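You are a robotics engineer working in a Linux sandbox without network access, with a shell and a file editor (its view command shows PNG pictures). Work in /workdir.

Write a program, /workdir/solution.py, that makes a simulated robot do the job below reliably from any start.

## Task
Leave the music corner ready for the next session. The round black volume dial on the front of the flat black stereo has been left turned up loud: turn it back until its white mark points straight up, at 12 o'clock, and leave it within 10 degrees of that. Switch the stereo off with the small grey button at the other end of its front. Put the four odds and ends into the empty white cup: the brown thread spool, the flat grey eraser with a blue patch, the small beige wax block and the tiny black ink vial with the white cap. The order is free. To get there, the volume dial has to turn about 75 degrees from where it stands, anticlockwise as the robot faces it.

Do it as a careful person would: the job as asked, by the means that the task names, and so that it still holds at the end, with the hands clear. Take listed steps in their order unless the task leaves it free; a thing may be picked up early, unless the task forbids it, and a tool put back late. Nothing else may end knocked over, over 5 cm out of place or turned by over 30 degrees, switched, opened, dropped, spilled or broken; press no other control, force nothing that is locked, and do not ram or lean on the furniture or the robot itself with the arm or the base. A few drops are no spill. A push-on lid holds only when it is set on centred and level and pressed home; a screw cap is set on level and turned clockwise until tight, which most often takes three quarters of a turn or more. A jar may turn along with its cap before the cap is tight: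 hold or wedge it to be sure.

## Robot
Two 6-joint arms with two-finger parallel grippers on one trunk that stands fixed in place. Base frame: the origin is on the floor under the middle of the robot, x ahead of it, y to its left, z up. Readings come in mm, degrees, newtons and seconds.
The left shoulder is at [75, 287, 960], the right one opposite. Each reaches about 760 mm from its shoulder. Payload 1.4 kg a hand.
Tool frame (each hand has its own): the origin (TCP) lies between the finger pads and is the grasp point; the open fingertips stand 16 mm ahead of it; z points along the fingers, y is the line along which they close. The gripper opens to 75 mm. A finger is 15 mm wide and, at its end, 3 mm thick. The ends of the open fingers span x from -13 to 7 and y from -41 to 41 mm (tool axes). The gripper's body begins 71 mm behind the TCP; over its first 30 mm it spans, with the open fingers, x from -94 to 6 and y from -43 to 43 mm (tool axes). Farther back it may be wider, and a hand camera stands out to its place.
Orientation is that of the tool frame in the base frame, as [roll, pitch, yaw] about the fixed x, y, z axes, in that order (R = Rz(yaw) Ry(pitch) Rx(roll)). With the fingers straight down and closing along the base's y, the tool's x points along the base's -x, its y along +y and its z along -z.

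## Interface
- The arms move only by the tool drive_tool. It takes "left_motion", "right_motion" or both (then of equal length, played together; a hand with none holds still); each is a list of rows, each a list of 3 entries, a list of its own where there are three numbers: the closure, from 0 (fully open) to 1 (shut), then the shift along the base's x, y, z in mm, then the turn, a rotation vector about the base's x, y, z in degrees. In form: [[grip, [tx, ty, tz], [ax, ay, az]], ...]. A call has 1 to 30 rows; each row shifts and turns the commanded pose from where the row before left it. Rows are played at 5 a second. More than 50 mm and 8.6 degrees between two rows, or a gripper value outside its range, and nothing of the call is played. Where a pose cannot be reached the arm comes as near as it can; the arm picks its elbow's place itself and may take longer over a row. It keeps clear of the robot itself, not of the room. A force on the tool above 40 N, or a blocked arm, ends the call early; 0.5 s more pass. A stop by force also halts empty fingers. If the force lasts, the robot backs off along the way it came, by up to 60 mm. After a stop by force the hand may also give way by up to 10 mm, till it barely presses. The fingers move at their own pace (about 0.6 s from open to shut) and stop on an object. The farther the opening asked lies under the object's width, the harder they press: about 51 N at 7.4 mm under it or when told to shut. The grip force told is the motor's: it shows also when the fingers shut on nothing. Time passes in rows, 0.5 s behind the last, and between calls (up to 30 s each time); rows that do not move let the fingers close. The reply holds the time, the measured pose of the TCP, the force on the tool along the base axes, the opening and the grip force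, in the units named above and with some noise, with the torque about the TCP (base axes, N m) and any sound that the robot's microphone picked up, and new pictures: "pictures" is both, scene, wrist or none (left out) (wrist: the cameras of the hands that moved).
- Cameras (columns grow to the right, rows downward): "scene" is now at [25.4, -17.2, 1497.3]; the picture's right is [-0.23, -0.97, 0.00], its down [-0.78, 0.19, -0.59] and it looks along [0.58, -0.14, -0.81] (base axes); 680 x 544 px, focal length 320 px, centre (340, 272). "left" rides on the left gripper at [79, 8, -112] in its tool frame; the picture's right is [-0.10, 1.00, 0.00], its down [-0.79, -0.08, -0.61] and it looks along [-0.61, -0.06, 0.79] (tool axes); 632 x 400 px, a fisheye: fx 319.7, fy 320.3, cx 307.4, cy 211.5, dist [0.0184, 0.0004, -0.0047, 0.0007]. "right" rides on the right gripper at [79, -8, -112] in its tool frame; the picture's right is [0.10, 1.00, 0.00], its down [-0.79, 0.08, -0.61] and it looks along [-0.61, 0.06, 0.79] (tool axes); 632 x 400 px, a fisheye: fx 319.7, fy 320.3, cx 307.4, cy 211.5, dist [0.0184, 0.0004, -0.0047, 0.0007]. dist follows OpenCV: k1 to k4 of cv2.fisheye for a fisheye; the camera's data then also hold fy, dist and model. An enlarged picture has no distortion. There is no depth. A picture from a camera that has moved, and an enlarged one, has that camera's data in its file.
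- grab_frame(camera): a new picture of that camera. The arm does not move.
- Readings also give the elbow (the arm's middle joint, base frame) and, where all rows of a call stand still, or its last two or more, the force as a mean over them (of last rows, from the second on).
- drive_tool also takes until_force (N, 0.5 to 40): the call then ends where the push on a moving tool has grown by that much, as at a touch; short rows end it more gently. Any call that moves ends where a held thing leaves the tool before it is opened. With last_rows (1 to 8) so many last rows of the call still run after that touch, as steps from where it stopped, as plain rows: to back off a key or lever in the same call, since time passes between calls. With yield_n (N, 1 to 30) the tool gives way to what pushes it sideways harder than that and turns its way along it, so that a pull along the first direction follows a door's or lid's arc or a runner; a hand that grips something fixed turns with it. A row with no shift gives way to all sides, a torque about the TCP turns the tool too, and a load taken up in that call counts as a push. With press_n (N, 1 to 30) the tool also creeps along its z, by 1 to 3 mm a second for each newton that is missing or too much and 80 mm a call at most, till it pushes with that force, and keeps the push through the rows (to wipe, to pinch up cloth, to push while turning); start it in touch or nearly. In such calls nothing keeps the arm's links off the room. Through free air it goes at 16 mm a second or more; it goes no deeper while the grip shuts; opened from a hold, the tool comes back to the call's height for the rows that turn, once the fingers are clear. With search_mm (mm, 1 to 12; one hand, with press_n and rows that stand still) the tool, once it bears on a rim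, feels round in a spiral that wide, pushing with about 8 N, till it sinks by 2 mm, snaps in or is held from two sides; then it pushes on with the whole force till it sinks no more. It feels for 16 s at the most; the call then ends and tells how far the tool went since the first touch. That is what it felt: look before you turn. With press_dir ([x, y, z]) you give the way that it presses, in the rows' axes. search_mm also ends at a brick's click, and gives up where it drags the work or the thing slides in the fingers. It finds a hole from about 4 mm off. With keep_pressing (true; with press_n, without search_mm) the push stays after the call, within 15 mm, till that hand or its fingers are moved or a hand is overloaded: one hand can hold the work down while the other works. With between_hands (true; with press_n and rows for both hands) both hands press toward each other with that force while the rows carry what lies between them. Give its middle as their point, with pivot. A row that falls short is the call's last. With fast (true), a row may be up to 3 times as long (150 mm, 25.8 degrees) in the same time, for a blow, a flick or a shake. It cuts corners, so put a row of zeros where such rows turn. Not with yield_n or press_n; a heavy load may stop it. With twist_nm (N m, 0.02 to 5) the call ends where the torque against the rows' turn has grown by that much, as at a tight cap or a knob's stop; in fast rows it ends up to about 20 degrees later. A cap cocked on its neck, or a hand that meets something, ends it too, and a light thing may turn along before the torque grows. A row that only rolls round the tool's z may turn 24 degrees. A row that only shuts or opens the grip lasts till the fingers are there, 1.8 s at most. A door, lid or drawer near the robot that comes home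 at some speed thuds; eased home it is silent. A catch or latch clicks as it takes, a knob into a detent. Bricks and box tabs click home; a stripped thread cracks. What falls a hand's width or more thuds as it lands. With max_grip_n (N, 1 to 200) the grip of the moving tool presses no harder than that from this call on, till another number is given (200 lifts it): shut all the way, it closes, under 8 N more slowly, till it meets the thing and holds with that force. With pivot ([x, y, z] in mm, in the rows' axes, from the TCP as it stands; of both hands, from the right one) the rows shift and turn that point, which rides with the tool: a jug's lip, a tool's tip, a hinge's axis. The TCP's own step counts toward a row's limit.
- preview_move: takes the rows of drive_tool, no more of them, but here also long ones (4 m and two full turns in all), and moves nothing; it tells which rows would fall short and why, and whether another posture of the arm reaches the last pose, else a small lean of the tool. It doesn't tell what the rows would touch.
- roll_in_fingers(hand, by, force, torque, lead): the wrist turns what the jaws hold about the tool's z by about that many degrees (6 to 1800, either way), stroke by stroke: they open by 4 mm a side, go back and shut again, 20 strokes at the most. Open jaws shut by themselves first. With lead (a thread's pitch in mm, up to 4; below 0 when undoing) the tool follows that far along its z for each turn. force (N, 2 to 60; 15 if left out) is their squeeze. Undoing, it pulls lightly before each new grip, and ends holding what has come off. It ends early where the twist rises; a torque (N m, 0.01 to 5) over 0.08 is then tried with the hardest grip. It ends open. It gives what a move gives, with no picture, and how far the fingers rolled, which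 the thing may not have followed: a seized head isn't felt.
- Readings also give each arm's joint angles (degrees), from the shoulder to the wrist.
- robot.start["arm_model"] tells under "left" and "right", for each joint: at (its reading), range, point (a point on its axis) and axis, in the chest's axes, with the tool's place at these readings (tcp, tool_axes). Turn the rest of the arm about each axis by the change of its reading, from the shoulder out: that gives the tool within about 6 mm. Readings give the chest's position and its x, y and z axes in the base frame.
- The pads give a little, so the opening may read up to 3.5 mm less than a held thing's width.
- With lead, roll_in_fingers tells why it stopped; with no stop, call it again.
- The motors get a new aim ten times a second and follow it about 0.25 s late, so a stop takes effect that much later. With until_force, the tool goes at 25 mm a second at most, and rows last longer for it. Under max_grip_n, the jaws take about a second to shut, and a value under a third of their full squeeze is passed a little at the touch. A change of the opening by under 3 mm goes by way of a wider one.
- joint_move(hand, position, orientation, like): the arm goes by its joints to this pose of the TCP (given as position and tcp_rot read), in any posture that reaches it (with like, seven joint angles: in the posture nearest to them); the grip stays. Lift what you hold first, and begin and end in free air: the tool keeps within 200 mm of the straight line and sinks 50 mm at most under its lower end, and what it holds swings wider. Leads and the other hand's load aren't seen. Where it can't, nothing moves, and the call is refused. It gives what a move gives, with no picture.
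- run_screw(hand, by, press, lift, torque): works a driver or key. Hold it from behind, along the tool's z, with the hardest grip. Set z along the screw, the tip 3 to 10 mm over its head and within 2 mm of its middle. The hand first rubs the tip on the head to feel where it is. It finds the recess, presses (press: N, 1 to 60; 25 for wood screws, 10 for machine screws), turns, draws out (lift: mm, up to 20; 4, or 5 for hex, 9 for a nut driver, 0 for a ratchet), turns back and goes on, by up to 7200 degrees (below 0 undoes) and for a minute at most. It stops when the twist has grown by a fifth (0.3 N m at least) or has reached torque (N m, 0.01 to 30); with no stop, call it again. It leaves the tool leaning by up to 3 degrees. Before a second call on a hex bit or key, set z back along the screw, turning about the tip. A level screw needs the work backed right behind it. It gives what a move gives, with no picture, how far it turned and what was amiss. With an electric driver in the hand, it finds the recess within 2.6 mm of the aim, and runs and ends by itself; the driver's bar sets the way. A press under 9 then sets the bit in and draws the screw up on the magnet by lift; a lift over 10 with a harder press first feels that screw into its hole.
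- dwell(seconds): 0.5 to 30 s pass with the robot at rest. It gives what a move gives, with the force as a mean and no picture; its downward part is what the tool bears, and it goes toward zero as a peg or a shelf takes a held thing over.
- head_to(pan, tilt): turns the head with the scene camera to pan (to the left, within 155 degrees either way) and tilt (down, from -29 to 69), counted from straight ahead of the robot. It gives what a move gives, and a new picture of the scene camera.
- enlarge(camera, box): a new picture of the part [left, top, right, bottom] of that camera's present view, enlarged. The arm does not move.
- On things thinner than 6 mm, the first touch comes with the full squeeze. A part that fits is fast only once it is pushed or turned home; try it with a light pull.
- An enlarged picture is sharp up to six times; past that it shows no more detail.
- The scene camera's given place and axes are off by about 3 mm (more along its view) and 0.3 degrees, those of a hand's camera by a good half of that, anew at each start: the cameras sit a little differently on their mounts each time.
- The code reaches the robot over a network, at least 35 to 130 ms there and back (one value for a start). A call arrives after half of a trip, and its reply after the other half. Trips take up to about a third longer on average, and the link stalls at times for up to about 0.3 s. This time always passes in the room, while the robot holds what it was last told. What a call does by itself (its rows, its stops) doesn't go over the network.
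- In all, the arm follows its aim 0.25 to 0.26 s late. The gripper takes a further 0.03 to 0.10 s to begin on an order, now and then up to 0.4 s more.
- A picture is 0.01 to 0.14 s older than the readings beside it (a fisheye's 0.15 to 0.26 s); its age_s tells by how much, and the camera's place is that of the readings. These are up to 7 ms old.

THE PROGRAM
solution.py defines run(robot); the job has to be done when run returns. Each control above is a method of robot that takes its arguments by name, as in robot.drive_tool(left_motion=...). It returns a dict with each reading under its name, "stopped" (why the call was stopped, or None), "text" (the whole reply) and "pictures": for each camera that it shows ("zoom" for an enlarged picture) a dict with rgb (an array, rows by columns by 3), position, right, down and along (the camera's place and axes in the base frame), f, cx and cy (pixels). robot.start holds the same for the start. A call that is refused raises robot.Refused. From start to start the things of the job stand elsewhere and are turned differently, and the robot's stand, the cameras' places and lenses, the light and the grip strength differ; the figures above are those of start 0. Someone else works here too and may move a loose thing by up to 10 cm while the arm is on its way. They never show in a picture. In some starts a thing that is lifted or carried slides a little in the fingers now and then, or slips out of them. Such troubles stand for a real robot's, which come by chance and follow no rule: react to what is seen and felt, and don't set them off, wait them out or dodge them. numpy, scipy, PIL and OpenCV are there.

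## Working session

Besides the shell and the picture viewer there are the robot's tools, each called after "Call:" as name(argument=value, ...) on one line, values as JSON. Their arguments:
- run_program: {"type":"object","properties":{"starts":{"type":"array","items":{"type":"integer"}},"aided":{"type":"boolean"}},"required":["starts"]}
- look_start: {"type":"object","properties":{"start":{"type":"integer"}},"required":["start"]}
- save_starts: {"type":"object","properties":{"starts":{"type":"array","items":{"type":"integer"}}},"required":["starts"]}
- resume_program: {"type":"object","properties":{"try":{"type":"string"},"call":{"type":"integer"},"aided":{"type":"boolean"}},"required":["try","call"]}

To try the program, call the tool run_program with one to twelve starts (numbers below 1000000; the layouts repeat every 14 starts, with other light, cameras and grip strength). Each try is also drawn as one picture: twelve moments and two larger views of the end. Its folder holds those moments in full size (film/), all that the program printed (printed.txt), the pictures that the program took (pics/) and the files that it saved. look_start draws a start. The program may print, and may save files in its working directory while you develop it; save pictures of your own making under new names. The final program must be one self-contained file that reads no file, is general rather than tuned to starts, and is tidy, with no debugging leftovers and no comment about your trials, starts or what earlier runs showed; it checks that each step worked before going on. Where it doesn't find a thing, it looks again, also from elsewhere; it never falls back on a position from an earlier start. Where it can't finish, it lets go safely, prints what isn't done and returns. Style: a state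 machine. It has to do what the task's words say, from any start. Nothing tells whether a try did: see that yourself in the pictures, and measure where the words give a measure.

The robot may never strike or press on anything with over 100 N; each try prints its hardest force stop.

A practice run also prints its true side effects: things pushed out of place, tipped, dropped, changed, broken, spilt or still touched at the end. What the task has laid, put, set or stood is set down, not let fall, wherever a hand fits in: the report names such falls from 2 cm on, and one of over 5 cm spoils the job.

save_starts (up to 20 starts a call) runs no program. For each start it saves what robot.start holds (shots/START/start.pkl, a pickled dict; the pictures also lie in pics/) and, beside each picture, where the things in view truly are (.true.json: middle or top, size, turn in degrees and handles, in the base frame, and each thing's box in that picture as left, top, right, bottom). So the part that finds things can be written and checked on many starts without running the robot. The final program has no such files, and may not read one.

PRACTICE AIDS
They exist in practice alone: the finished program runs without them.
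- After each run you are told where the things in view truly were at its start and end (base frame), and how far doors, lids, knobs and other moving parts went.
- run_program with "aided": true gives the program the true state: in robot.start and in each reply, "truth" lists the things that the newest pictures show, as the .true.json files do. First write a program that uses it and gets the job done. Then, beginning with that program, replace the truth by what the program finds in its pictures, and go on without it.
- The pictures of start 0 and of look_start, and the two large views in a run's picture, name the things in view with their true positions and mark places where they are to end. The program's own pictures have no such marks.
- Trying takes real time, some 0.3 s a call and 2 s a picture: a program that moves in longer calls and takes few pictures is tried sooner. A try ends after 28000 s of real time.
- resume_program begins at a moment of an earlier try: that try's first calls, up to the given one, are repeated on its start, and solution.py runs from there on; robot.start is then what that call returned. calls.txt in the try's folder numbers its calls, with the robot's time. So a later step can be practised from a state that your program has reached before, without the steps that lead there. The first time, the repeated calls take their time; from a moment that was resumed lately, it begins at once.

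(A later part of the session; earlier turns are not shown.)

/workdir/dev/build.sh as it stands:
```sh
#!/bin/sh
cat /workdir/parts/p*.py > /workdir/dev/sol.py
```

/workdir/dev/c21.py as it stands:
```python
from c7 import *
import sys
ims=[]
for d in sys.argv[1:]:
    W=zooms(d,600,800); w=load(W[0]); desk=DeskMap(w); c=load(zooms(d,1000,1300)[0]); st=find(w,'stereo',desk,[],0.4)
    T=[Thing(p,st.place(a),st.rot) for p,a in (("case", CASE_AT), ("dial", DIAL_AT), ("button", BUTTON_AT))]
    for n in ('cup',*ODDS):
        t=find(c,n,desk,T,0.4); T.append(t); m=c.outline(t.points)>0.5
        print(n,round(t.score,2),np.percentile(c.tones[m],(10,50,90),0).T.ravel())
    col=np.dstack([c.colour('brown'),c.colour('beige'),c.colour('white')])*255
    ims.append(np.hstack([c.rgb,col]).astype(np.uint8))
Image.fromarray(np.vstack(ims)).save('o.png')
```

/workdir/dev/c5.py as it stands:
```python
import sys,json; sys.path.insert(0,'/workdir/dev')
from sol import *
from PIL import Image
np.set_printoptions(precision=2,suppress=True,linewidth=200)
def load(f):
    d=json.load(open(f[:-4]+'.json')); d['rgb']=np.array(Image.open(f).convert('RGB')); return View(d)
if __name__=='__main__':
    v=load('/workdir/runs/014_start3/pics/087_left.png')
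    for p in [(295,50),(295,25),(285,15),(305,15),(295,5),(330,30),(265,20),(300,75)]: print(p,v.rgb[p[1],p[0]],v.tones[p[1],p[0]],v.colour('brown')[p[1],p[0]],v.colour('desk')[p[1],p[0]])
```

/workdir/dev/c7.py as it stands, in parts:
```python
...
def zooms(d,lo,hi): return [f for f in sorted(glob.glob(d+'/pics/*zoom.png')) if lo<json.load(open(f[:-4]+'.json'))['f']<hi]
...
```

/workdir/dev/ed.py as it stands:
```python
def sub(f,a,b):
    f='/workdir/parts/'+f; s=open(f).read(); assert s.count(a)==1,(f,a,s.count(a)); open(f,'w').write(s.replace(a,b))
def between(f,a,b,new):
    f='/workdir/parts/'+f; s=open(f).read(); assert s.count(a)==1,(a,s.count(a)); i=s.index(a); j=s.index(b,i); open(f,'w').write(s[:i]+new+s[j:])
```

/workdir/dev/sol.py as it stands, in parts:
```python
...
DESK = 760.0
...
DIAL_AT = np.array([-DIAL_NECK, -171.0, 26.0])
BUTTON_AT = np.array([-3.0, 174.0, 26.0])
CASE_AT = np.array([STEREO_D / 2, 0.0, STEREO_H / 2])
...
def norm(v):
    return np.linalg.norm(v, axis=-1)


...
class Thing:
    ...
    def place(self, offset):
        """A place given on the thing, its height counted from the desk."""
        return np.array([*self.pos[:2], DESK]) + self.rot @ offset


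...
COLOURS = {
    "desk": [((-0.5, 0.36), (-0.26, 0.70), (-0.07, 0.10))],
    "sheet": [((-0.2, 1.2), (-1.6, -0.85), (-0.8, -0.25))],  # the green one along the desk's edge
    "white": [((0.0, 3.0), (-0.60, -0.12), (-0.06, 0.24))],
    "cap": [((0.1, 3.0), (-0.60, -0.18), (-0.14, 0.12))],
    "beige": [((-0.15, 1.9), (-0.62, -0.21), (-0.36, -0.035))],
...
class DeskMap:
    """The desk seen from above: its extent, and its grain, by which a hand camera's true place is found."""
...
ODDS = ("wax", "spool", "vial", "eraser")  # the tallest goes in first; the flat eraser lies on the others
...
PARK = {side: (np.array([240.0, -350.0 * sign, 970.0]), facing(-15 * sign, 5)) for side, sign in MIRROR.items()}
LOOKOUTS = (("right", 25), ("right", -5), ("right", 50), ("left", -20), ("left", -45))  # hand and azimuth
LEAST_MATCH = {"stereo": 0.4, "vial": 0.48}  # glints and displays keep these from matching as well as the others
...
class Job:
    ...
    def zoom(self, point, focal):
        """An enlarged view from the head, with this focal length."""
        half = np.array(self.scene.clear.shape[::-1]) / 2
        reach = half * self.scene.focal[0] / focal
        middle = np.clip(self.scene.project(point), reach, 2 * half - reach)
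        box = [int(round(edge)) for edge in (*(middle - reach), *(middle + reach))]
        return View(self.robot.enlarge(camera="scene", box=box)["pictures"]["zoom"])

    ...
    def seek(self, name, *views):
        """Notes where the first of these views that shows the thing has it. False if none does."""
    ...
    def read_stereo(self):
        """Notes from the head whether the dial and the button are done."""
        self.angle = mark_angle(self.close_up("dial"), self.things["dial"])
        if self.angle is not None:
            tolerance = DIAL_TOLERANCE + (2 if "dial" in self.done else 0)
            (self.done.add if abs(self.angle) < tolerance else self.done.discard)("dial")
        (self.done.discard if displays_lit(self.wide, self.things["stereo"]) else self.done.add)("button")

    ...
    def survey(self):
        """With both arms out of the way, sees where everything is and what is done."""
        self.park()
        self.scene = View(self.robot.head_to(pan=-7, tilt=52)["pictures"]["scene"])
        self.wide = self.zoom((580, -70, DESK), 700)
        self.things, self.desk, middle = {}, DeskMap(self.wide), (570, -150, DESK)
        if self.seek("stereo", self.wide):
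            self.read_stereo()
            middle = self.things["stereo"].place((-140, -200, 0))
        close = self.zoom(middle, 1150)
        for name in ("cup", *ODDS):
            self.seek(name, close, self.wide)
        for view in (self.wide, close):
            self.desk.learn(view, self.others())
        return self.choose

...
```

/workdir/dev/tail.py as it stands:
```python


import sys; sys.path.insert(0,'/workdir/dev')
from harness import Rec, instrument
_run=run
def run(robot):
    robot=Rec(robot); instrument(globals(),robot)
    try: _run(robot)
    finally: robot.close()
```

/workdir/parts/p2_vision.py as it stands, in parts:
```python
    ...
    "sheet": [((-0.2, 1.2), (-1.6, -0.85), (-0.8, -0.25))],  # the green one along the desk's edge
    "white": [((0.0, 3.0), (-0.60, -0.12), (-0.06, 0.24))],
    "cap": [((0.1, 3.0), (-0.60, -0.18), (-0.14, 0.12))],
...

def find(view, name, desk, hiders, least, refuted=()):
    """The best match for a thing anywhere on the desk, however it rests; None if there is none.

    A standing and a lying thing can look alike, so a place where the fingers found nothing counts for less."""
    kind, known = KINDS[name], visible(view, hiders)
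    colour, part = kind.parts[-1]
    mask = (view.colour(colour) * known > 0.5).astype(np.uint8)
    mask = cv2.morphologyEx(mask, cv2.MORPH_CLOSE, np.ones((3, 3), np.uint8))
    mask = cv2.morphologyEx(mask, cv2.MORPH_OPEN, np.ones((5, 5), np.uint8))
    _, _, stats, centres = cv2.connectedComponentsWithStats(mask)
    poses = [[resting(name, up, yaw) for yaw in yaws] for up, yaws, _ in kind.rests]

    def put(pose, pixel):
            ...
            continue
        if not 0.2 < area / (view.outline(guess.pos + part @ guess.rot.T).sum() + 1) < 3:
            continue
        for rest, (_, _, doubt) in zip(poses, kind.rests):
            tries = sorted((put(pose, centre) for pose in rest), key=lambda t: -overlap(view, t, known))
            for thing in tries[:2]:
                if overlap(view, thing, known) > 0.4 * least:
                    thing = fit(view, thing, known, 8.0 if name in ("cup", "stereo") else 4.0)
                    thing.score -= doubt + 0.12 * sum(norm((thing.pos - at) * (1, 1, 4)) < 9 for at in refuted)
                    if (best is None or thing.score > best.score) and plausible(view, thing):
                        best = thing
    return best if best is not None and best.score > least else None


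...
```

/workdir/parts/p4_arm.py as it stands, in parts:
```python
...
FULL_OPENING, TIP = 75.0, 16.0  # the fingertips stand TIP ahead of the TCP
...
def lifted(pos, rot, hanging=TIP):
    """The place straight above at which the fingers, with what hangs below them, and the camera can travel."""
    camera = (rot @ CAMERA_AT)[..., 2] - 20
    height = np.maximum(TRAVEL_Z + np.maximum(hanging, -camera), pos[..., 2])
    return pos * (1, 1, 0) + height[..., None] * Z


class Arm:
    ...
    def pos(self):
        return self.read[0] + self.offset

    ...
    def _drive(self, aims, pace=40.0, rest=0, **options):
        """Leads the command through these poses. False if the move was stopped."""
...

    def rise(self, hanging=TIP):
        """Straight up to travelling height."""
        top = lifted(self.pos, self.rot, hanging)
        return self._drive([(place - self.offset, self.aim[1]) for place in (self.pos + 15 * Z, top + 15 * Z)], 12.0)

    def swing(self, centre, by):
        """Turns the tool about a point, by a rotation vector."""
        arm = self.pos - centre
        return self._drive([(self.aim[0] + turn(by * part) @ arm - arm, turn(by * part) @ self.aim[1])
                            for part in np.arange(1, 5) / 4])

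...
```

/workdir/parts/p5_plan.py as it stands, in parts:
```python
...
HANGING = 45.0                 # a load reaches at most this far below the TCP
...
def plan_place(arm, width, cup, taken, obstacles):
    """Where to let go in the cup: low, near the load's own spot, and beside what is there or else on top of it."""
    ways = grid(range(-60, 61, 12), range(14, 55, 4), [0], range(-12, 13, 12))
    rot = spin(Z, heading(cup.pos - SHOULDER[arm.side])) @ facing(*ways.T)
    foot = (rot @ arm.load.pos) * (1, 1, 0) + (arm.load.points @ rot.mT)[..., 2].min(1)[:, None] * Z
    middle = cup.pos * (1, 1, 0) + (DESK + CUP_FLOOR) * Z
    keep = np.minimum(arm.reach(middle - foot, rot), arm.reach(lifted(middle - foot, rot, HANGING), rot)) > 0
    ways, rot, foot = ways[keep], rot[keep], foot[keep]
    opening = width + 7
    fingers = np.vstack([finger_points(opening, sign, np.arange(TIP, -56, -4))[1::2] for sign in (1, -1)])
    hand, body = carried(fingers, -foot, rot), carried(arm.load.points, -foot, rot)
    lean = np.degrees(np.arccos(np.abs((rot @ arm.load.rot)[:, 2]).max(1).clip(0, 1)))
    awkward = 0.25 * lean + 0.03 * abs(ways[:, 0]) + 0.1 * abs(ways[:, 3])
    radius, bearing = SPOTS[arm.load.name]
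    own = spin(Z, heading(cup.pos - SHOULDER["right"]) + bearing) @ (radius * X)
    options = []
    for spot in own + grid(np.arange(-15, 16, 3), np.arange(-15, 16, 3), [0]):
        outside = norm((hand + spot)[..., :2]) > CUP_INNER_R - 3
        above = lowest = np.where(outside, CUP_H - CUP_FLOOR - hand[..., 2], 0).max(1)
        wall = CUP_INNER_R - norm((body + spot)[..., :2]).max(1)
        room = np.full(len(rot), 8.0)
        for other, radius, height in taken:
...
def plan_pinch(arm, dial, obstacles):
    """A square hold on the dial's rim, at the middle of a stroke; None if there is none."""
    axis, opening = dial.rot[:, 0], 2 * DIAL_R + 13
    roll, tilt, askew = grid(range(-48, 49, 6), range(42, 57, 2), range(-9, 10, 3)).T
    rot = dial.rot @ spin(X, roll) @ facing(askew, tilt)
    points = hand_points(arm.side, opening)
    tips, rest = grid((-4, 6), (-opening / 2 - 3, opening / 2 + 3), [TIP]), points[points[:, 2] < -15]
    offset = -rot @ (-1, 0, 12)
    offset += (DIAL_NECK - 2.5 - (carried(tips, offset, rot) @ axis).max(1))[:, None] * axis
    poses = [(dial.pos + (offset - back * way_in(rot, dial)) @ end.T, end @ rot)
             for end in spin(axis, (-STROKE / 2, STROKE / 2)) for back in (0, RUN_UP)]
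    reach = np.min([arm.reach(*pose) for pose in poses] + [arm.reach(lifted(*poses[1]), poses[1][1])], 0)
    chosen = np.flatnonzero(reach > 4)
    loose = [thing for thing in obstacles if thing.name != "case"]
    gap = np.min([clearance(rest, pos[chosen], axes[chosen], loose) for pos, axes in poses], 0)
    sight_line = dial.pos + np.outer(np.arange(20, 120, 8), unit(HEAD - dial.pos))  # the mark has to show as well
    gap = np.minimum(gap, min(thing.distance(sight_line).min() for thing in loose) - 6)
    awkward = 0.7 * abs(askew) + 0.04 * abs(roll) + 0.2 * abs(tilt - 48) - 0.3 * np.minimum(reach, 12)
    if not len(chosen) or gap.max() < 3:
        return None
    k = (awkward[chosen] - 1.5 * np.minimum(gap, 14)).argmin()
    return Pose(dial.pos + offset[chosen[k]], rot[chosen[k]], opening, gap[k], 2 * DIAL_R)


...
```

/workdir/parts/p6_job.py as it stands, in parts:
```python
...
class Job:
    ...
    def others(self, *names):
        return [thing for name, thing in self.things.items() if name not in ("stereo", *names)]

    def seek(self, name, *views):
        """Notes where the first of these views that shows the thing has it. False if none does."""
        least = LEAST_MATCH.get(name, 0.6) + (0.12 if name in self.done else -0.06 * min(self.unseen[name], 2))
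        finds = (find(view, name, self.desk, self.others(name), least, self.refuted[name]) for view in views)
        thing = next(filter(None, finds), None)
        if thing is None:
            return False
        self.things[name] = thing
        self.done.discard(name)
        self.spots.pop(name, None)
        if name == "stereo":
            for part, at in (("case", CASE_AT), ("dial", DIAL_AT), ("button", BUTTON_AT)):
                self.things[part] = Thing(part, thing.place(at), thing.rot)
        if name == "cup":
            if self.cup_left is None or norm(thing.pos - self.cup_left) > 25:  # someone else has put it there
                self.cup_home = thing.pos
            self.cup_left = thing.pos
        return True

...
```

```bash
cd /workdir/dev; python3 pl4.py 0,1,2,3,4,5,6,7,8,9,10,11,12,13 > /tmp/before.txt; python3 - <<'E'
from ed import *
sub('p5_plan.py',"0.2 * abs(tilt - 48) - 0.3 * np.minimum(reach, 12)","0.2 * abs(tilt - 48) - np.minimum(reach, 12)")
sub('p5_plan.py','''    keep = np.minimum(arm.reach(middle - foot, rot), arm.reach(lifted(middle - foot, rot, HANGING), rot)) > 0
    ways, rot, foot = ways[keep], rot[keep], foot[keep]
''','''    reach = np.minimum(arm.reach(middle - foot, rot), arm.reach(lifted(middle - foot, rot, HANGING), rot))
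    ways, rot, foot, reach = (values[reach > 0] for values in (ways, rot, foot, reach))
''')
sub('p5_plan.py',"0.03 * abs(ways[:, 0]) + 0.1 * abs(ways[:, 3])\n","0.03 * abs(ways[:, 0]) + 0.1 * abs(ways[:, 3]) - 0.4 * np.minimum(reach, 18)\n")
between('p4_arm.py','    def rise(self, hanging=TIP):','    def swing','''    def rise(self, hanging=TIP):
        """Straight up to travelling height; a second time if the command lay lower than was thought."""
        top = lifted(self.pos, self.rot, hanging)
        for _ in range(2):
            self._drive([(place - self.offset, self.aim[1]) for place in (self.pos + 15 * Z, top + 15 * Z)], 12.0)
            if self.pos[2] > top[2] - 6:
                break
            self.aim = self.read

''')
sub('p2_vision.py','''def find(view, name, desk, hiders, least, refuted=()):
    """The best match for a thing anywhere on the desk, however it rests; None if there is none.

    A standing and a lying thing can look alike, so a place where the fingers found nothing counts for less."""
''','''def find(view, name, desk, hiders, least, refuted=(), handled=True):
    """The best match for a thing anywhere on the desk, however it rests; None if there is none.

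    A standing and a lying thing can look alike. So a place where the fingers found nothing counts for less,
    and a thing is less likely to have fallen over before it has been handled."""
''')
sub('p2_vision.py','''                    thing.score -= doubt + 0.12 * sum(norm((thing.pos - at) * (1, 1, 4)) < 9 for at in refuted)
''','''                    thing.score -= doubt * (1 if handled else 3)
                    thing.score -= 0.12 * sum(norm((thing.pos - at) * (1, 1, 4)) < 9 for at in refuted)
''')
sub('p6_job.py','''        finds = (find(view, name, self.desk, self.others(name), least, self.refuted[name]) for view in views)
''','''        finds = (find(view, name, self.desk, self.others(name), least, self.refuted[name], self.tries[name] > 0)
                 for view in views)
''')
E
sh build.sh; python3 pl4.py 0,1,2,3,4,5,6,7,8,9,10,11,12,13 > /tmp/after.txt; paste -d'\n' /tmp/before.txt /tmp/after.txt | cut -c1-290 | tr -s ' '; python3 c21.py ../runs/020_start168
```

```text
 0 |war[-30 27 0]g42>[11 17 0]r15@-166f14|spr[28 31 0]g46>[35 33 0]r15@35f14|vir[22 31 0]g17>[-36 34 0]r16@-47f36|err[28 45 12]g11>[11 42 0]r2@-61f47|SHIFT[-0. -16.]|dir[-9 51 -5]g15|bul[-89 67 66]g18 13s
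 0 |war[-30 27 0]g42>[11 17 0]r15@-166f14|spr[28 31 0]g46>[35 33 0]r15@35f14|vir[22 31 0]g17>[-36 34 0]r16@-47f36|err[28 45 12]g11>[11 42 0]r2@-61f47|SHIFT[-0. -16.]|dir[-9 51 -5]g15|bul[-89 67 66]g18 12s
 1 |war[26 16 0]g15>[29 14 0]r18@-150f22|spr[9 27 0]g22>[77 34 0]r16@77f18|vir[9 27 0]g39>[-30 29 0]r17@-33f28|err[57 44 0]g28>[89 34 0]r7@30f38|dir[0 48 0]g26|bul[-89 67 66]g18 9s
 1 |war[26 16 0]g15>[29 14 0]r18@-150f22|spr[9 27 0]g22>[77 34 0]r16@77f18|vir[9 27 0]g39>[-30 29 0]r17@-33f28|err[57 44 0]g28>[89 34 0]r7@30f38|dir[0 48 0]g26|bul[-89 67 66]g18 9s
 2 |war[13 27 0]g50>[26 17 0]r14@-159f14|spr[51 27 0]g12>[74 34 0]r17@73f18|vir[9 27 0]g39>[-33 34 0]r16@-28f22|err[36 31 0]g33>[26 29 0]r7@26f47|dir[9 51 17]g14|bul[-89 67 66]g18 10s
 2 |war[13 27 0]g50>[26 17 0]r14@-159f14|spr[51 27 0]g12>[74 34 0]r17@73f18|vir[9 27 0]g39>[-33 34 0]r16@-28f22|err[36 31 0]g33>[26 29 0]r7@26f47|dir[9 51 17]g14|bul[-89 67 66]g18 9s
 3 |war[50 27 0]g28>[29 25 0]r18@-151f24|SHIFT[-38. 0.]|spr[47 40 0]g10>[91 42 0]r16@89f21|vir[7 27 0]g39>[-28 29 0]r17@-31f28|err[36 43 0]g28>[91 34 0]r7@31f38|dir[0 56 29]g15|bul[-89 67 66]g18 48s
 3 |war[50 27 0]g28>[29 25 0]r18@-151f24|SHIFT[-38. 0.]|spr[47 40 0]g10>[91 42 0]r16@89f21|vir[7 27 0]g39>[-28 29 0]r17@-31f28|err[36 43 0]g28>[91 34 0]r7@31f38|dir[-3 56 29]g15|bul[-89 67 66]g18 42s
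 4 |war[1 27 0]g53>[19 14 0]r15@-157f13|spr[33 27 0]g34>[67 34 0]r17@65f18|vir[9 27 0]g28>[-40 34 0]r16@-37f22|err[-18 24 6]g13>[-40 17 0]r7@19f39|SHIFT[-0. -38.]|dir[-9 54 -17]g15|bul[-89 67 66]g18 25s
 4 |war[1 27 0]g53>[19 17 0]r18@-161f18|spr[33 27 0]g34>[67 34 0]r17@65f18|vir[9 27 0]g28>[-40 34 0]r16@-37f22|err[-18 24 6]g13>[-40 22 0]r7@19f41|SHIFT[-0. -38.]|dir[-9 54 -17]g15|bul[-89 67 66]g18 23s
 5 |war[57 27 0]g32>[25 14 0]r15@-150f13|spr[46 27 0]g14>[73 34 0]r17@72f18|vir[4 27 0]g39>[-34 34 0]r16@-29f22|err[-70 23 11]g16>[-34 17 0]r7@25f38|dir[0 48 6]g17|bul[-89 67 66]g18 9s
 5 |war[57 27 0]g32>[25 17 0]r14@-160f14|spr[46 27 0]g14>[73 34 0]r17@72f18|vir[4 27 0]g39>[-34 34 0]r16@-29f22|err[-70 23 11]g16>[85 22 0]r10@18f38|dir[0 48 6]g17|bul[-89 67 66]g18 9s
 6 |war[-1 27 0]g33>[25 25 0]r18@-155f24|SHIFT[14. -23.]|spr[-12 52 0]g16>[58 45 0]r14@65f22|vir[7 27 0]g20>[-37 35 12]r17@-43f36|err[68 35 0]g32>[22 34 0]r3@-82f47|SHIFT[0. 31.]|dir[0 56 29]g15|bul[-89 67 66]g18 23s
 6 |war[-1 27 0]g33>[25 25 0]r18@-155f24|SHIFT[14. -23.]|spr[-12 52 0]g16>[58 45 0]r14@65f22|vir[7 27 0]g20>[-37 35 12]r17@-43f36|err[68 35 0]g32>[22 34 0]r3@-82f47|SHIFT[-5. 37.]|dir[-3 56 29]g15|bul[-89 67 66]g18 23s
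 7 |war[-12 27 0]g14>[18 14 0]r15@-158f13|spr[4 31 0]g18>[54 34 0]r15@59f17|vir[3 27 0]g39>[-41 34 0]r16@-54f27|err[16 48 0]g17>[-5 34 0]r4@-13f48|SHIFT[0. 16.]|dir[10 53 29]g13|bul[-89 67 66]g18 12s
 7 |war[-12 27 0]g14>[18 18 0]r18@-162f18|spr[4 31 0]g18>[78 38 0]r16@74f18|vir[3 27 0]g39>[-41 34 0]r16@-38f22|err[16 48 0]g17>[18 50 0]r7@18f53|SHIFT[0. 16.]|dir[10 53 29]g13|bul[-89 67 66]g18 12s
 8 |war[43 27 0]g21>[23 25 0]r18@-156f24|spr[22 39 0]g18>[59 38 0]r14@66f19|vir[12 27 0]g39>[-36 35 12]r17@-42f36|err[10 48 0]g15>[47 35 -12]r6@-2f45|SHIFT[8. 14.]|dir[10 53 29]g16|bul[-89 67 66]g18 10s
 8 |war[43 27 0]g21>[23 29 0]r18@-156f29|spr[22 39 0]g18>[59 38 0]r14@66f19|vir[12 27 0]g39>[-36 35 12]r17@-42f36|err[10 48 0]g15>[47 35 -12]r6@-2f45|SHIFT[8. 14.]|dir[10 53 29]g16|bul[-89 67 66]g18 9s
 9 |war[14 27 0]g38>[18 14 0]r15@-158f13|spr[33 27 0]g46>[66 38 0]r17@64f17|vir[9 27 0]g15>[-41 34 0]r16@-38f22|err[-42 32 6]g14>[-41 22 0]r7@18f38|SHIFT[-0. -27.]|dir[-9 50 -11]g15|bul[-89 67 66]g18 17s
 9 |war[14 27 0]g38>[18 14 0]r15@-158f13|spr[33 27 0]g46>[66 38 0]r17@64f17|vir[9 27 0]g15>[-41 34 0]r16@-38f22|err[-42 32 6]g14>[-41 22 0]r7@18f38|SHIFT[-0. -27.]|dir[-9 50 -11]g15|bul[-89 67 66]g18 18s
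10 |war[-11 27 0]g43>[20 25 0]r18@-160f24|spr[5 43 0]g18>[56 42 0]r14@62f21|vir[7 27 0]g39>[-39 35 12]r17@-45f36|err[-20 48 0]g17>[8 38 0]r4@-9f49|SHIFT[19. 33.]|dir[3 55 29]g15|bul[-89 67 66]g18 11s
10 |war[-11 27 0]g43>[20 29 0]r18@-160f29|spr[5 43 0]g18>[56 42 0]r14@62f21|vir[7 27 0]g39>[-39 35 12]r17@-45f36|err[-20 48 0]g17>[8 38 0]r4@-9f49|SHIFT[0. 38.]|dir[3 57 29]g11|bul[-89 67 66]g18 11s
11 |war[-6 27 0]g17>[25 14 0]r15@-150f13|spr[22 27 0]g12>[73 34 0]r17@72f18|vir[3 27 0]g39>[-34 34 0]r16@-29f22|err[21 32 0]g33>[-34 14 0]r7@25f38|dir[0 49 11]g18|bul[-89 67 66]g18 9s
11 |war[-6 27 0]g17>[25 14 0]r15@-150f13|spr[22 27 0]g12>[73 34 0]r17@72f18|vir[3 27 0]g39>[-34 34 0]r16@-29f22|err[21 32 0]g33>[-34 17 0]r7@25f39|dir[0 49 11]g18|bul[-89 67 66]g18 9s
12 |war[70 27 0]g31>[14 14 0]r15@-163f13|spr[28 31 0]g33>[74 38 0]r16@69f18|vir[4 27 0]g18>[-45 34 0]r15@-43f22|err[-52 32 0]g14>[-45 22 0]r7@14f41|SHIFT[-0. -38.]|dir[-9 52 -11]g15|bul[-89 67 66]g18 21s
12 |war[70 27 0]g31>[14 17 0]r18@-166f18|spr[28 31 0]g33>[74 38 0]r16@69f18|vir[4 27 0]g18>[-45 34 0]r15@-43f22|err[-52 32 0]g14>[-45 25 0]r7@14f43|SHIFT[-0. -38.]|dir[-9 53 -5]g13|bul[-89 67 66]g18 21s
13 |war[-13 27 0]g56>[18 13 0]r15@-157f13|spr[33 27 0]g44>[66 38 0]r17@65f17|vir[15 32 0]g16>[-41 33 0]r16@-38f22|err[11 27 0]g17>[-41 13 0]r7@19f39|SHIFT[-0. -27.]|dir[-9 54 -17]g14|bul[-89 67 66]g18 17s
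13 |war[-13 27 0]g56>[18 13 0]r15@-157f13|spr[33 27 0]g44>[66 38 0]r17@65f17|vir[15 32 0]g16>[-41 33 0]r16@-38f22|err[11 27 0]g17>[-41 17 0]r7@19f41|SHIFT[-0. -27.]|dir[-9 54 -17]g14|bul[-89 67 66]g18 18s
cup 0.7 [ 0.2   0.74  1.15 -0.42 -0.25 -0.18 -0.04  0.06  0.1 ]
wax 0.82 [ 0.07  0.68  1.05 -0.36 -0.31 -0.21 -0.26 -0.14 -0.09]
spool 0.87 [-0.21  0.53  0.83 -0.1  -0.06  0.07 -0.31 -0.16 -0.12]
vial 0.68 [-1.19  0.27  1.15 -0.45 -0.34 -0.05 -0.11 -0.02  0.07]
eraser 0.92 [ 0.09  0.75  1.05 -0.36 -0.33 -0.23  0.16  0.19  0.43]
```

View /workdir/dev/o.png

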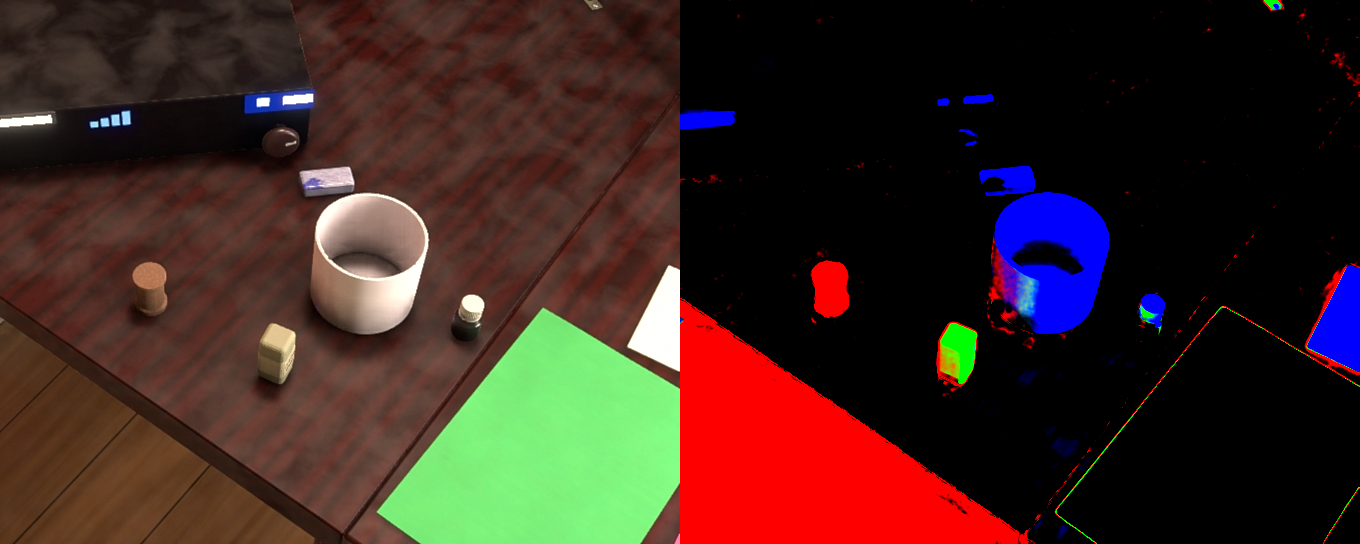

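```bash
cd /workdir/dev; cat > c23.py <<'E'
# cup fit in head views for several white ranges; error relative to the head's bias (from the other things)
from c7 import *
import re,sol
from multiprocessing import Pool
base=list(COLOURS['white'])
V={'now':base,
   'a':base+[((0.1,3.0),(-0.60,-0.02),(-0.13,0.24))],
   'b':base+[((0.25,3.0),(-0.60,0.04),(-0.16,0.24))],
   'c':[((0.0,3.0),(-0.60,-0.06),(-0.11,0.24))]}
def one(d):
    T=[l for l in open(d+'/log.txt') if l.startswith('TRUTH')][0]
    tr={n:np.array(p.split(),float) for n,p in re.findall(r'(\w+)\(T\[([^\]]*)\]',T)}
    w=load(zooms(d,600,800)[0]); c=load(zooms(d,1000,1300)[0]); desk=DeskMap(w); st=find(w,'stereo',desk,[],0.4)
    H=[Thing(p,st.place(a),st.rot) for p,a in (("case", CASE_AT), ("dial", DIAL_AT), ("button", BUTTON_AT))]
    COLOURS['white']=base; cup=find(c,'cup',desk,H,0.5); es=[]; ly=''
    for n in ODDS:
        t=find(c,n,desk,H+[cup],0.45,(),False)
        if t and n in tr: es.append((t.pos-tr[n])[:2]); ly+='' if t.upright else ' LYING'+n
    bias=np.median(es,0); out=[]
    for k,r in V.items():
        COLOURS['white']=r; c._colours.pop('white',None); t=find(c,'cup',desk,H,0.5); out.append([t.score,*((t.pos-tr['cup'])[:2]-bias)])
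    return d[-12:]+ly,np.array(out)
if __name__=='__main__':
    R=Pool(2).map(one,sorted(glob.glob('/workdir/runs/01[5-9]*')+glob.glob('/workdir/runs/020*')))
    A=np.array([r[1] for r in R]); print([r[0] for r in R if 'LY' in r[0]])
    for i,k in enumerate(V): print(k,'score min/med',A[:,i,0].min().round(2),np.median(A[:,i,0]).round(2),'err mean',A[:,i,1:].mean(0),'sd',A[:,i,1:].std(0),'max',np.abs(A[:,i,1:]).max(0))
    for j in np.argsort(A[:,0,0])[:5]: print(R[j][0],A[j].ravel())
E
python3 c23.py
```

```text
[]
now score min/med 0.7 0.87 err mean [0.15 0.02] sd [0.65 0.72] max [1.89 2.27]
a score min/med 0.74 0.87 err mean [0.15 0.09] sd [0.69 0.62] max [1.92 2.05]
b score min/med 0.73 0.87 err mean [0.16 0.08] sd [0.65 0.64] max [1.81 1.95]
c score min/med 0.75 0.88 err mean [0.15 0.08] sd [0.64 0.66] max [1.83 2.03]
020_start168 [ 0.7   0.59 -1.2   0.74  0.54 -0.62  0.73  0.62 -0.68  0.75  0.65 -0.86]
019_start154 [ 0.75 -0.44 -0.57  0.76 -0.42 -0.34  0.75 -0.34 -0.47  0.77 -0.4  -0.4 ]
016_start112 [ 0.75 -0.34 -1.55  0.76 -0.25 -1.49  0.76 -0.17 -1.62  0.77 -0.24 -1.42]
019_start163 [0.8  0.53 0.11 0.85 0.51 0.1  0.85 0.78 0.26 0.85 0.45 0.1 ]
017_start138 [0.81 0.54 0.04 0.91 0.39 0.4  0.9  0.64 0.11 0.91 0.28 0.41]
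```

```bash
cd /workdir/dev; python3 - <<'E'
from ed import *
sub('p2_vision.py','"white": [((0.0, 3.0), (-0.60, -0.12), (-0.06, 0.24))],','"white": [((0.0, 3.0), (-0.60, -0.06), (-0.11, 0.24))],')
E
sh build.sh; cd ..; grep -l "thud\|left the tool" runs/01[2-7]*/log.txt runs/020*/log.txt; grep -h "thud\|left the tool" runs/01[2-7]*/log.txt runs/020*/log.txt | tr -s ' ' | cut -c1-200; grep -c "GONE" runs/01[2-7]*/log.txt runs/020*/log.txt | grep -v ':0'; ls -d runs/01[2-7]* runs/020* | wc -l; cat dev/tail_drop.py
```

```text
runs/015_start102/log.txt
runs/020_start177/log.txt
 #131 r n12 g1.00 d[ 2.2 -1.3 140.3] -> [ 605. -195.5 845.3] w0.1 G20.6 F[ 0.8 1.1 -0.7] stopped in row 9 (right hand): the held thing left the tool; the commanded pose is now the measured one
 #137 r n2 g1.00 d[0. 0. 0.] -> [ 632.9 -310.3 782.6] w21.8 G16.7 F[ 0.9 -0.1 1.5] stopped in row 1 (right hand): the held thing left the tool; the commanded pose is now the measured one
runs/016_start112/log.txt:1
runs/016_start115/log.txt:1
runs/017_start133/log.txt:1
runs/020_start171/log.txt:1
runs/020_start173/log.txt:1
42

# practice only: lets each thing fall once on its way to the cup
_carry=Job.carry
def carry(self):
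    import random
    seen=self.__dict__.setdefault('dropped',set())
    if self.step not in seen:
        seen.add(self.step); a=self.arm
        rng=random.Random(int(abs(a.pos[0])*1000))
        to=(self.things['cup'].pos-a.pos)*(1,1,0)*rng.uniform(0.1,0.75)
        a.go(a.pos+to,a.rot); a.open_to(a.opening+14); a.open_to(0,max_grip_n=GRIP_N)
        self.robot.log('DROPPED',self.step,a.pos)
    return _carry(self)
Job.carry=carry
```

```bash
cd /workdir/dev; python3 - <<'E'
from ed import *
sub('p6_job.py','''        self.wide = self.zoom((580, -70, DESK), 700)
        self.things, self.desk, middle = {}, DeskMap(self.wide), (570, -150, DESK)
        if self.seek("stereo", self.wide):
            self.read_stereo()
            middle = self.things["stereo"].place((-140, -200, 0))
        close = self.zoom(middle, 1150)
''','''        self.wide = self.zoom(IN_FRONT, 700)
        self.things, self.desk, middle = {}, DeskMap(self.wide), IN_FRONT
        if self.seek("stereo", self.wide):
            self.read_stereo()
            middle = self.things["stereo"].place(BEFORE_DIAL)
        close = self.zoom(middle, 1150)
''')
sub('p6_job.py','''LOOKOUTS = (''','''IN_FRONT = np.array([580.0, -70.0, DESK])  # where the head's wide view is aimed
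BEFORE_DIAL = np.array([-140.0, -200.0, 0.0])  # and its close view, as a place on the stereo
LOOKOUTS = (''')
E
sh build.sh; cd ..; cat dev/sol.py dev/tail_drop.py dev/tail.py > solution.py
```

```text
(no output)
```

Call:
run_program(starts=[180,181,182,183,184,185], aided=true)

```text
start 180: the program ran to its end; ended at 695 s after 473 calls; force stops 0; side effects: none; picture: runs/021_start180/film.png
truly, at the start (base frame, mm): thread spool middle [566.0, -28.0, 778.0], turned -45.0 degrees; mixing cup middle [555.0, -172.0, 796.0], turned 2.0 degrees; eraser middle [611.0, -343.0, 766.0], turned 38.0 degrees; wax block middle [467.0, -78.0, 783.0], turned 69.0 degrees; ink vial middle [509.0, -268.0, 777.0], turned -45.0 degrees; volume dial middle [706.0, -153.0, 786.0], turned to 75.0 degrees (shut -120.0, open 120.0); stereo power button middle [714.0, 192.0, 786.0], slid to -0.0 (shut 0.0, open 4.0); craft foam sheet middle [389.0, -304.0, 761.0]; vial cap middle [509.0, -269.0, 793.0], turned -45.0 degrees; craft foam sheet middle [269.0, -424.0, 761.0]; blank pulpboard coaster middle [485.0, -456.0, 761.0], turned -40.0 degrees
truly, at the end (base frame, mm): thread spool middle [540.0, -190.0, 782.0], turned -87.0 degrees; mixing cup middle [553.0, -211.0, 796.0], turned 11.0 degrees; eraser middle [560.0, -204.0, 776.0], turned 127.0 degrees; wax block middle [531.0, -223.0, 787.0], turned 121.0 degrees; ink vial middle [558.0, -231.0, 775.0], turned 128.0 degrees; volume dial middle [706.0, -153.0, 786.0], turned to 1.5 degrees (shut -120.0, open 120.0); stereo power button middle [714.0, 192.0, 786.0], slid to -0.0 (shut 0.0, open 4.0); craft foam sheet middle [269.0, -424.0, 761.0]; craft foam sheet middle [389.0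, -304.0, 761.0]; ink pad middle [403.0, -530.0, 767.0], turned -45.0 degrees; rubber stamp middle [354.0, -587.0, 799.0], turned -35.0 degrees; blank pulpboard coaster middle [485.0, -456.0, 761.0], turned -40.0 degrees; baren middle [39.0, -562.0, 790.0], turned -45.0 degrees; paper sheet middle [232.0, -695.0, 760.0]; vial cap middle [570.0, -220.0, 773.0], turned 128.0 degrees; paint bottle middle [570.0, -628.0, 1091.0], turned -26.0 degrees
truly, parts that move: volume dial turns from -120 (shut) to 120 (open) degrees: 75 at the start, 1.5 to 75.1 on the way, 1.5 at the end; stereo power button slides from 0 (shut) to 4 (open) mm: -0 at the start, -0 to 2.2 on the way, -0 at the end; left hutch drawer slides from 0 (shut) to 130 (open) mm: 0 at the start, 0 to 0 on the way, 0 at the end
Not done: the vial is not in the cup.

start 181: the program ran to its end; ended at 621 s after 443 calls; force stops 0; side effects: none; picture: runs/021_start181/film.png
truly, at the start (base frame, mm): thread spool middle [530.0, 7.0, 778.0], turned -45.0 degrees; mixing cup middle [513.0, -146.0, 796.0], turned -177.0 degrees; eraser middle [555.0, -248.0, 766.0], turned 102.0 degrees; wax block middle [408.0, -110.0, 783.0], turned 165.0 degrees; ink vial middle [474.0, -233.0, 777.0], turned -45.0 degrees; volume dial middle [670.0, -118.0, 786.0], turned to 75.0 degrees (shut -120.0, open 120.0); stereo power button middle [679.0, 227.0, 786.0], slid to -0.0 (shut 0.0, open 4.0); craft foam sheet middle [354.0, -269.0, 761.0]; vial cap middle [474.0, -233.0, 793.0], turned -45.0 degrees; craft foam sheet middle [233.0, -389.0, 761.0]; blank pulpboard coaster middle [449.0, -421.0, 761.0], turned -40.0 degrees; ink pad middle [368.0, -495.0, 767.0], turned -45.0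 degrees; rubber stamp middle [318.0, -552.0, 799.0], turned -35.0 degrees; bottle cap middle [587.0, -550.0, 1019.0], turned -17.0 degrees; paint bottle middle [535.0, -593.0, 1091.0], turned -26.0 degrees; paint bottle middle [587.0, -550.0, 945.0], turned -17.0 degrees
truly, at the end (base frame, mm): thread spool middle [502.0, -150.0, 777.0], turned 120.0 degrees; mixing cup middle [512.0, -168.0, 796.0], turned -168.0 degrees; eraser middle [513.0, -167.0, 792.0], turned 120.0 degrees; ink vial middle [531.0, -185.0, 801.0], turned -138.0 degrees; volume dial middle [670.0, -118.0, 786.0], turned to 3.0 degrees (shut -120.0, open 120.0); stereo power button middle [679.0, 227.0, 786.0], slid to -0.0 (shut 0.0, open 4.0); craft foam sheet middle [233.0, -389.0, 761.0]; craft foam sheet middle [354.0, -269.0, 761.0]; ink pad middle [368.0, -495.0, 767.0], turned -45.0 degrees; rubber stamp middle [318.0, -552.0, 799.0], turned -35.0 degrees; blank pulpboard coaster middle [449.0, -421.0, 761.0], turned -40.0 degrees; baren middle [4.0, -527.0, 790.0], turned -45.0 degrees; vial cap middle [533.0, -190.0, 817.0], turned -138.0 degrees; paper sheet middle [196.0, -660.0, 760.0]; paint bottle middle [535.0, -593.0, 1091.0], turned -26.0 degrees; paint bottle middle [587.0, -550.0, 945.0], turned -17.0 degrees
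truly, parts that move: volume dial turns from -120 (shut) to 120 (open) degrees: 75 at the start, 3 to 75 on the way, 3 at the end; stereo power button slides from 0 (shut) to 4 (open) mm: -0 at the start, -0 to 3.8 on the way, -0 at the end; left hutch drawer slides from 0 (shut) to 130 (open) mm: 0 at the start, 0 to 0 on the way, 0 at the end
The music corner is ready.

start 182: the program ran to its end; ended at 805 s after 563 calls; force stops 0; side effects: none; picture: runs/021_start182/film.png
truly, at the start (base frame, mm): thread spool middle [566.0, -28.0, 778.0], turned -45.0 degrees; mixing cup middle [556.0, -196.0, 796.0], turned -57.0 degrees; eraser middle [671.0, -189.0, 766.0], turned 1.0 degrees; wax block middle [491.0, -116.0, 783.0], turned -34.0 degrees; ink vial middle [509.0, -268.0, 777.0], turned -45.0 degrees; volume dial middle [706.0, -153.0, 786.0], turned to 75.0 degrees (shut -120.0, open 120.0); stereo power button middle [714.0, 192.0, 786.0], slid to -0.0 (shut 0.0, open 4.0); craft foam sheet middle [389.0, -304.0, 761.0]; vial cap middle [509.0, -269.0, 793.0], turned -45.0 degrees; craft foam sheet middle [269.0, -424.0, 761.0]; blank pulpboard coaster middle [485.0, -456.0, 761.0], turned -40.0 degrees
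truly, at the end (base frame, mm): thread spool middle [538.0, -187.0, 782.0], turned 1.0 degrees; mixing cup middle [535.0, -211.0, 796.0], turned -53.0 degrees; eraser middle [543.0, -222.0, 793.0], turned 10.0 degrees; wax block middle [532.0, -212.0, 775.0], turned -14.0 degrees; ink vial middle [522.0, -232.0, 801.0], turned 11.0 degrees; volume dial middle [706.0, -153.0, 786.0], turned to 1.8 degrees (shut -120.0, open 120.0); stereo power button middle [714.0, 192.0, 786.0], slid to -0.0 (shut 0.0, open 4.0); craft foam sheet middle [269.0, -424.0, 761.0]; craft foam sheet middle [389.0, -304.0, 761.0]; ink pad middle [403.0, -530.0, 767.0], turned -45.0 degrees; rubber stamp middle [354.0, -587.0, 799.0], turned -35.0 degrees; blank pulpboard coaster middle [485.0, -456.0, 761.0], turned -40.0 degrees; vial cap middle [523.0, -238.0, 816.0], turned 11.0 degrees; baren middle [39.0, -562.0, 790.0], turned -45.0 degrees; paper sheet middle [232.0, -695.0, 760.0]; paint bottle middle [570.0, -628.0, 1091.0], turned -26.0 degrees
truly, parts that move: volume dial turns from -120 (shut) to 120 (open) degrees: 75 at the start, 1.8 to 75 on the way, 1.8 at the end; stereo power button slides from 0 (shut) to 4 (open) mm: -0 at the start, -0 to 3 on the way, -0 at the end; left hutch drawer slides from 0 (shut) to 130 (open) mm: 0 at the start, 0 to 0 on the way, 0 at the end
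Not done: the vial is not in the cup.

start 183: the program ran to its end; ended at 548 s after 381 calls; force stops 0; side effects: none; picture: runs/021_start183/film.png
truly, at the start (base frame, mm): thread spool middle [530.0, 7.0, 778.0], turned -45.0 degrees; mixing cup middle [419.0, -93.0, 796.0], turned -135.0 degrees; eraser middle [640.0, -203.0, 766.0], turned 166.0 degrees; wax block middle [445.0, 4.0, 783.0], turned -66.0 degrees; ink vial middle [474.0, -233.0, 777.0], turned -45.0 degrees; volume dial middle [670.0, -118.0, 786.0], turned to 75.0 degrees (shut -120.0, open 120.0); stereo power button middle [679.0, 227.0, 786.0], slid to -0.0 (shut 0.0, open 4.0); craft foam sheet middle [354.0, -269.0, 761.0]; vial cap middle [474.0, -233.0, 793.0], turned -45.0 degrees; craft foam sheet middle [233.0, -389.0, 761.0]; blank pulpboard coaster middle [449.0, -421.0, 761.0], turned -40.0 degrees; ink pad middle [368.0, -495.0, 767.0], turned -45.0 degrees; rubber stamp middle [318.0, -551.0, 799.0], turned -35.0 degrees
truly, at the end (base frame, mm): thread spool middle [432.0, -75.0, 777.0], turned 57.0 degrees; mixing cup middle [421.0, -93.0, 796.0], turned -134.0 degrees; eraser middle [428.0, -98.0, 805.0], turned 104.0 degrees; wax block middle [401.0, -97.0, 787.0], turned -141.0 degrees; ink vial middle [422.0, -109.0, 775.0], turned 98.0 degrees; volume dial middle [670.0, -118.0, 786.0], turned to 2.1 degrees (shut -120.0, open 120.0); stereo power button middle [679.0, 227.0, 786.0], slid to -0.0 (shut 0.0, open 4.0); craft foam sheet middle [233.0, -389.0, 761.0]; craft foam sheet middle [354.0, -269.0, 761.0]; ink pad middle [368.0, -495.0, 767.0], turned -45.0 degrees; rubber stamp middle [318.0, -551.0, 799.0], turned -35.0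 degrees; blank pulpboard coaster middle [449.0, -421.0, 761.0], turned -40.0 degrees; baren middle [4.0, -527.0, 790.0], turned -45.0 degrees; paper sheet middle [196.0, -660.0, 760.0]; paint bottle middle [587.0, -550.0, 945.0], turned -17.0 degrees; paint bottle middle [535.0, -592.0, 1091.0], turned -26.0 degrees
truly, parts that move: volume dial turns from -120 (shut) to 120 (open) degrees: 75 at the start, 2.1 to 75 on the way, 2.1 at the end; stereo power button slides from 0 (shut) to 4 (open) mm: -0 at the start, -0 to 2.7 on the way, -0 at the end; left hutch drawer slides from 0 (shut) to 130 (open) mm: 0 at the start, 0 to 0 on the way, 0 at the end
The music corner is ready.

start 184: the program ran to its end; ended at 631 s after 430 calls; force stops 0; side effects: none; picture: runs/021_start184/film.png
truly, at the start (base frame, mm): thread spool middle [530.0, 7.0, 778.0], turned -45.0 degrees; mixing cup middle [501.0, -82.0, 796.0], turned 143.0 degrees; eraser middle [614.0, -235.0, 766.0], turned 127.0 degrees; wax block middle [397.0, -95.0, 783.0], turned 15.0 degrees; ink vial middle [474.0, -233.0, 777.0], turned -45.0 degrees; volume dial middle [670.0, -118.0, 786.0], turned to 75.0 degrees (shut -120.0, open 120.0); craft foam sheet middle [354.0, -269.0, 761.0]; vial cap middle [474.0, -233.0, 793.0], turned -45.0 degrees; craft foam sheet middle [233.0, -389.0, 761.0]; blank pulpboard coaster middle [449.0, -421.0, 761.0], turned -40.0 degrees; ink pad middle [368.0, -495.0, 767.0], turned -45.0 degrees
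truly, at the end (base frame, mm): thread spool middle [544.0, -63.0, 777.0], turned 54.0 degrees; mixing cup middle [531.0, -78.0, 796.0], turned 143.0 degrees; eraser middle [537.0, -72.0, 796.0], turned 33.0 degrees; wax block middle [509.0, -86.0, 787.0], turned 23.0 degrees; ink vial middle [531.0, -100.0, 784.0], turned -107.0 degrees; volume dial middle [670.0, -118.0, 786.0], turned to 2.2 degrees (shut -120.0, open 120.0); stereo power button middle [679.0, 227.0, 786.0], slid to -0.0 (shut 0.0, open 4.0); craft foam sheet middle [233.0, -389.0, 761.0]; craft foam sheet middle [354.0, -269.0, 761.0]; ink pad middle [368.0, -495.0, 767.0], turned -45.0 degrees; rubber stamp middle [318.0, -551.0, 799.0], turned -35.0 degrees; blank pulpboard coaster middle [449.0, -421.0, 761.0], turned -40.0 degrees; baren middle [4.0, -527.0, 790.0], turned -45.0 degrees; paper sheet middle [196.0, -660.0, 760.0]; paint bottle middle [535.0, -592.0, 1091.0], turned -26.0 degrees; paint bottle middle [587.0, -550.0, 945.0], turned -17.0 degrees
truly, parts that move: volume dial turns from -120 (shut) to 120 (open) degrees: 75 at the start, 2 to 75 on the way, 2.2 at the end; stereo power button slides from 0 (shut) to 4 (open) mm: -0 at the start, -0 to 3.1 on the way, -0 at the end; left hutch drawer slides from 0 (shut) to 130 (open) mm: 0 at the start, 0 to 0 on the way, 0 at the end
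The music corner is ready.

start 185: the program ran to its end; ended at 490 s after 336 calls; force stops 0; side effects: none; picture: runs/021_start185/film.png
truly, at the start (base frame, mm): thread spool middle [601.0, 7.0, 778.0], turned -45.0 degrees; mixing cup middle [535.0, -34.0, 796.0], turned -41.0 degrees; eraser middle [667.0, -166.0, 766.0], turned -54.0 degrees; wax block middle [521.0, -129.0, 783.0], turned -41.0 degrees; ink vial middle [545.0, -233.0, 777.0], turned -45.0 degrees; volume dial middle [741.0, -118.0, 786.0], turned to 75.0 degrees (shut -120.0, open 120.0); craft foam sheet middle [424.0, -269.0, 761.0]; craft foam sheet middle [304.0, -389.0, 761.0]; vial cap middle [545.0, -233.0, 793.0], turned -45.0 degrees; blank pulpboard coaster middle [520.0, -421.0, 761.0], turned -40.0 degrees; ink pad middle [439.0, -495.0, 767.0], turned -45.0 degrees
truly, at the end (base frame, mm): thread spool middle [549.0, -19.0, 782.0], turned -126.0 degrees; mixing cup middle [539.0, -35.0, 796.0], turned -43.0 degrees; eraser middle [542.0, -34.0, 814.0], turned -61.0 degrees; wax block middle [523.0, -42.0, 787.0], turned -57.0 degrees; volume dial middle [741.0, -118.0, 786.0], turned to 1.8 degrees (shut -120.0, open 120.0); stereo power button middle [750.0, 227.0, 786.0], slid to -0.0 (shut 0.0, open 4.0); craft foam sheet middle [304.0, -389.0, 761.0]; craft foam sheet middle [424.0, -269.0, 761.0]; baren middle [74.0, -527.0, 790.0], turned -45.0 degrees; rubber stamp middle [389.0, -551.0, 799.0], turned -35.0 degrees; ink pad middle [439.0, -495.0, 767.0], turned -45.0 degrees; blank pulpboard coaster middle [520.0, -421.0, 761.0], turned -40.0 degrees; paper sheet middle [267.0, -660.0, 760.0]
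truly, parts that move: volume dial turns from -120 (shut) to 120 (open) degrees: 75 at the start, 1.8 to 75 on the way, 1.8 at the end; stereo power button slides from 0 (shut) to 4 (open) mm: -0 at the start, -0 to 1.7 on the way, -0 at the end; left hutch drawer slides from 0 (shut) to 130 (open) mm: 0 at the start, 0 to 0 on the way, 0 at the end
The music corner is ready.
```

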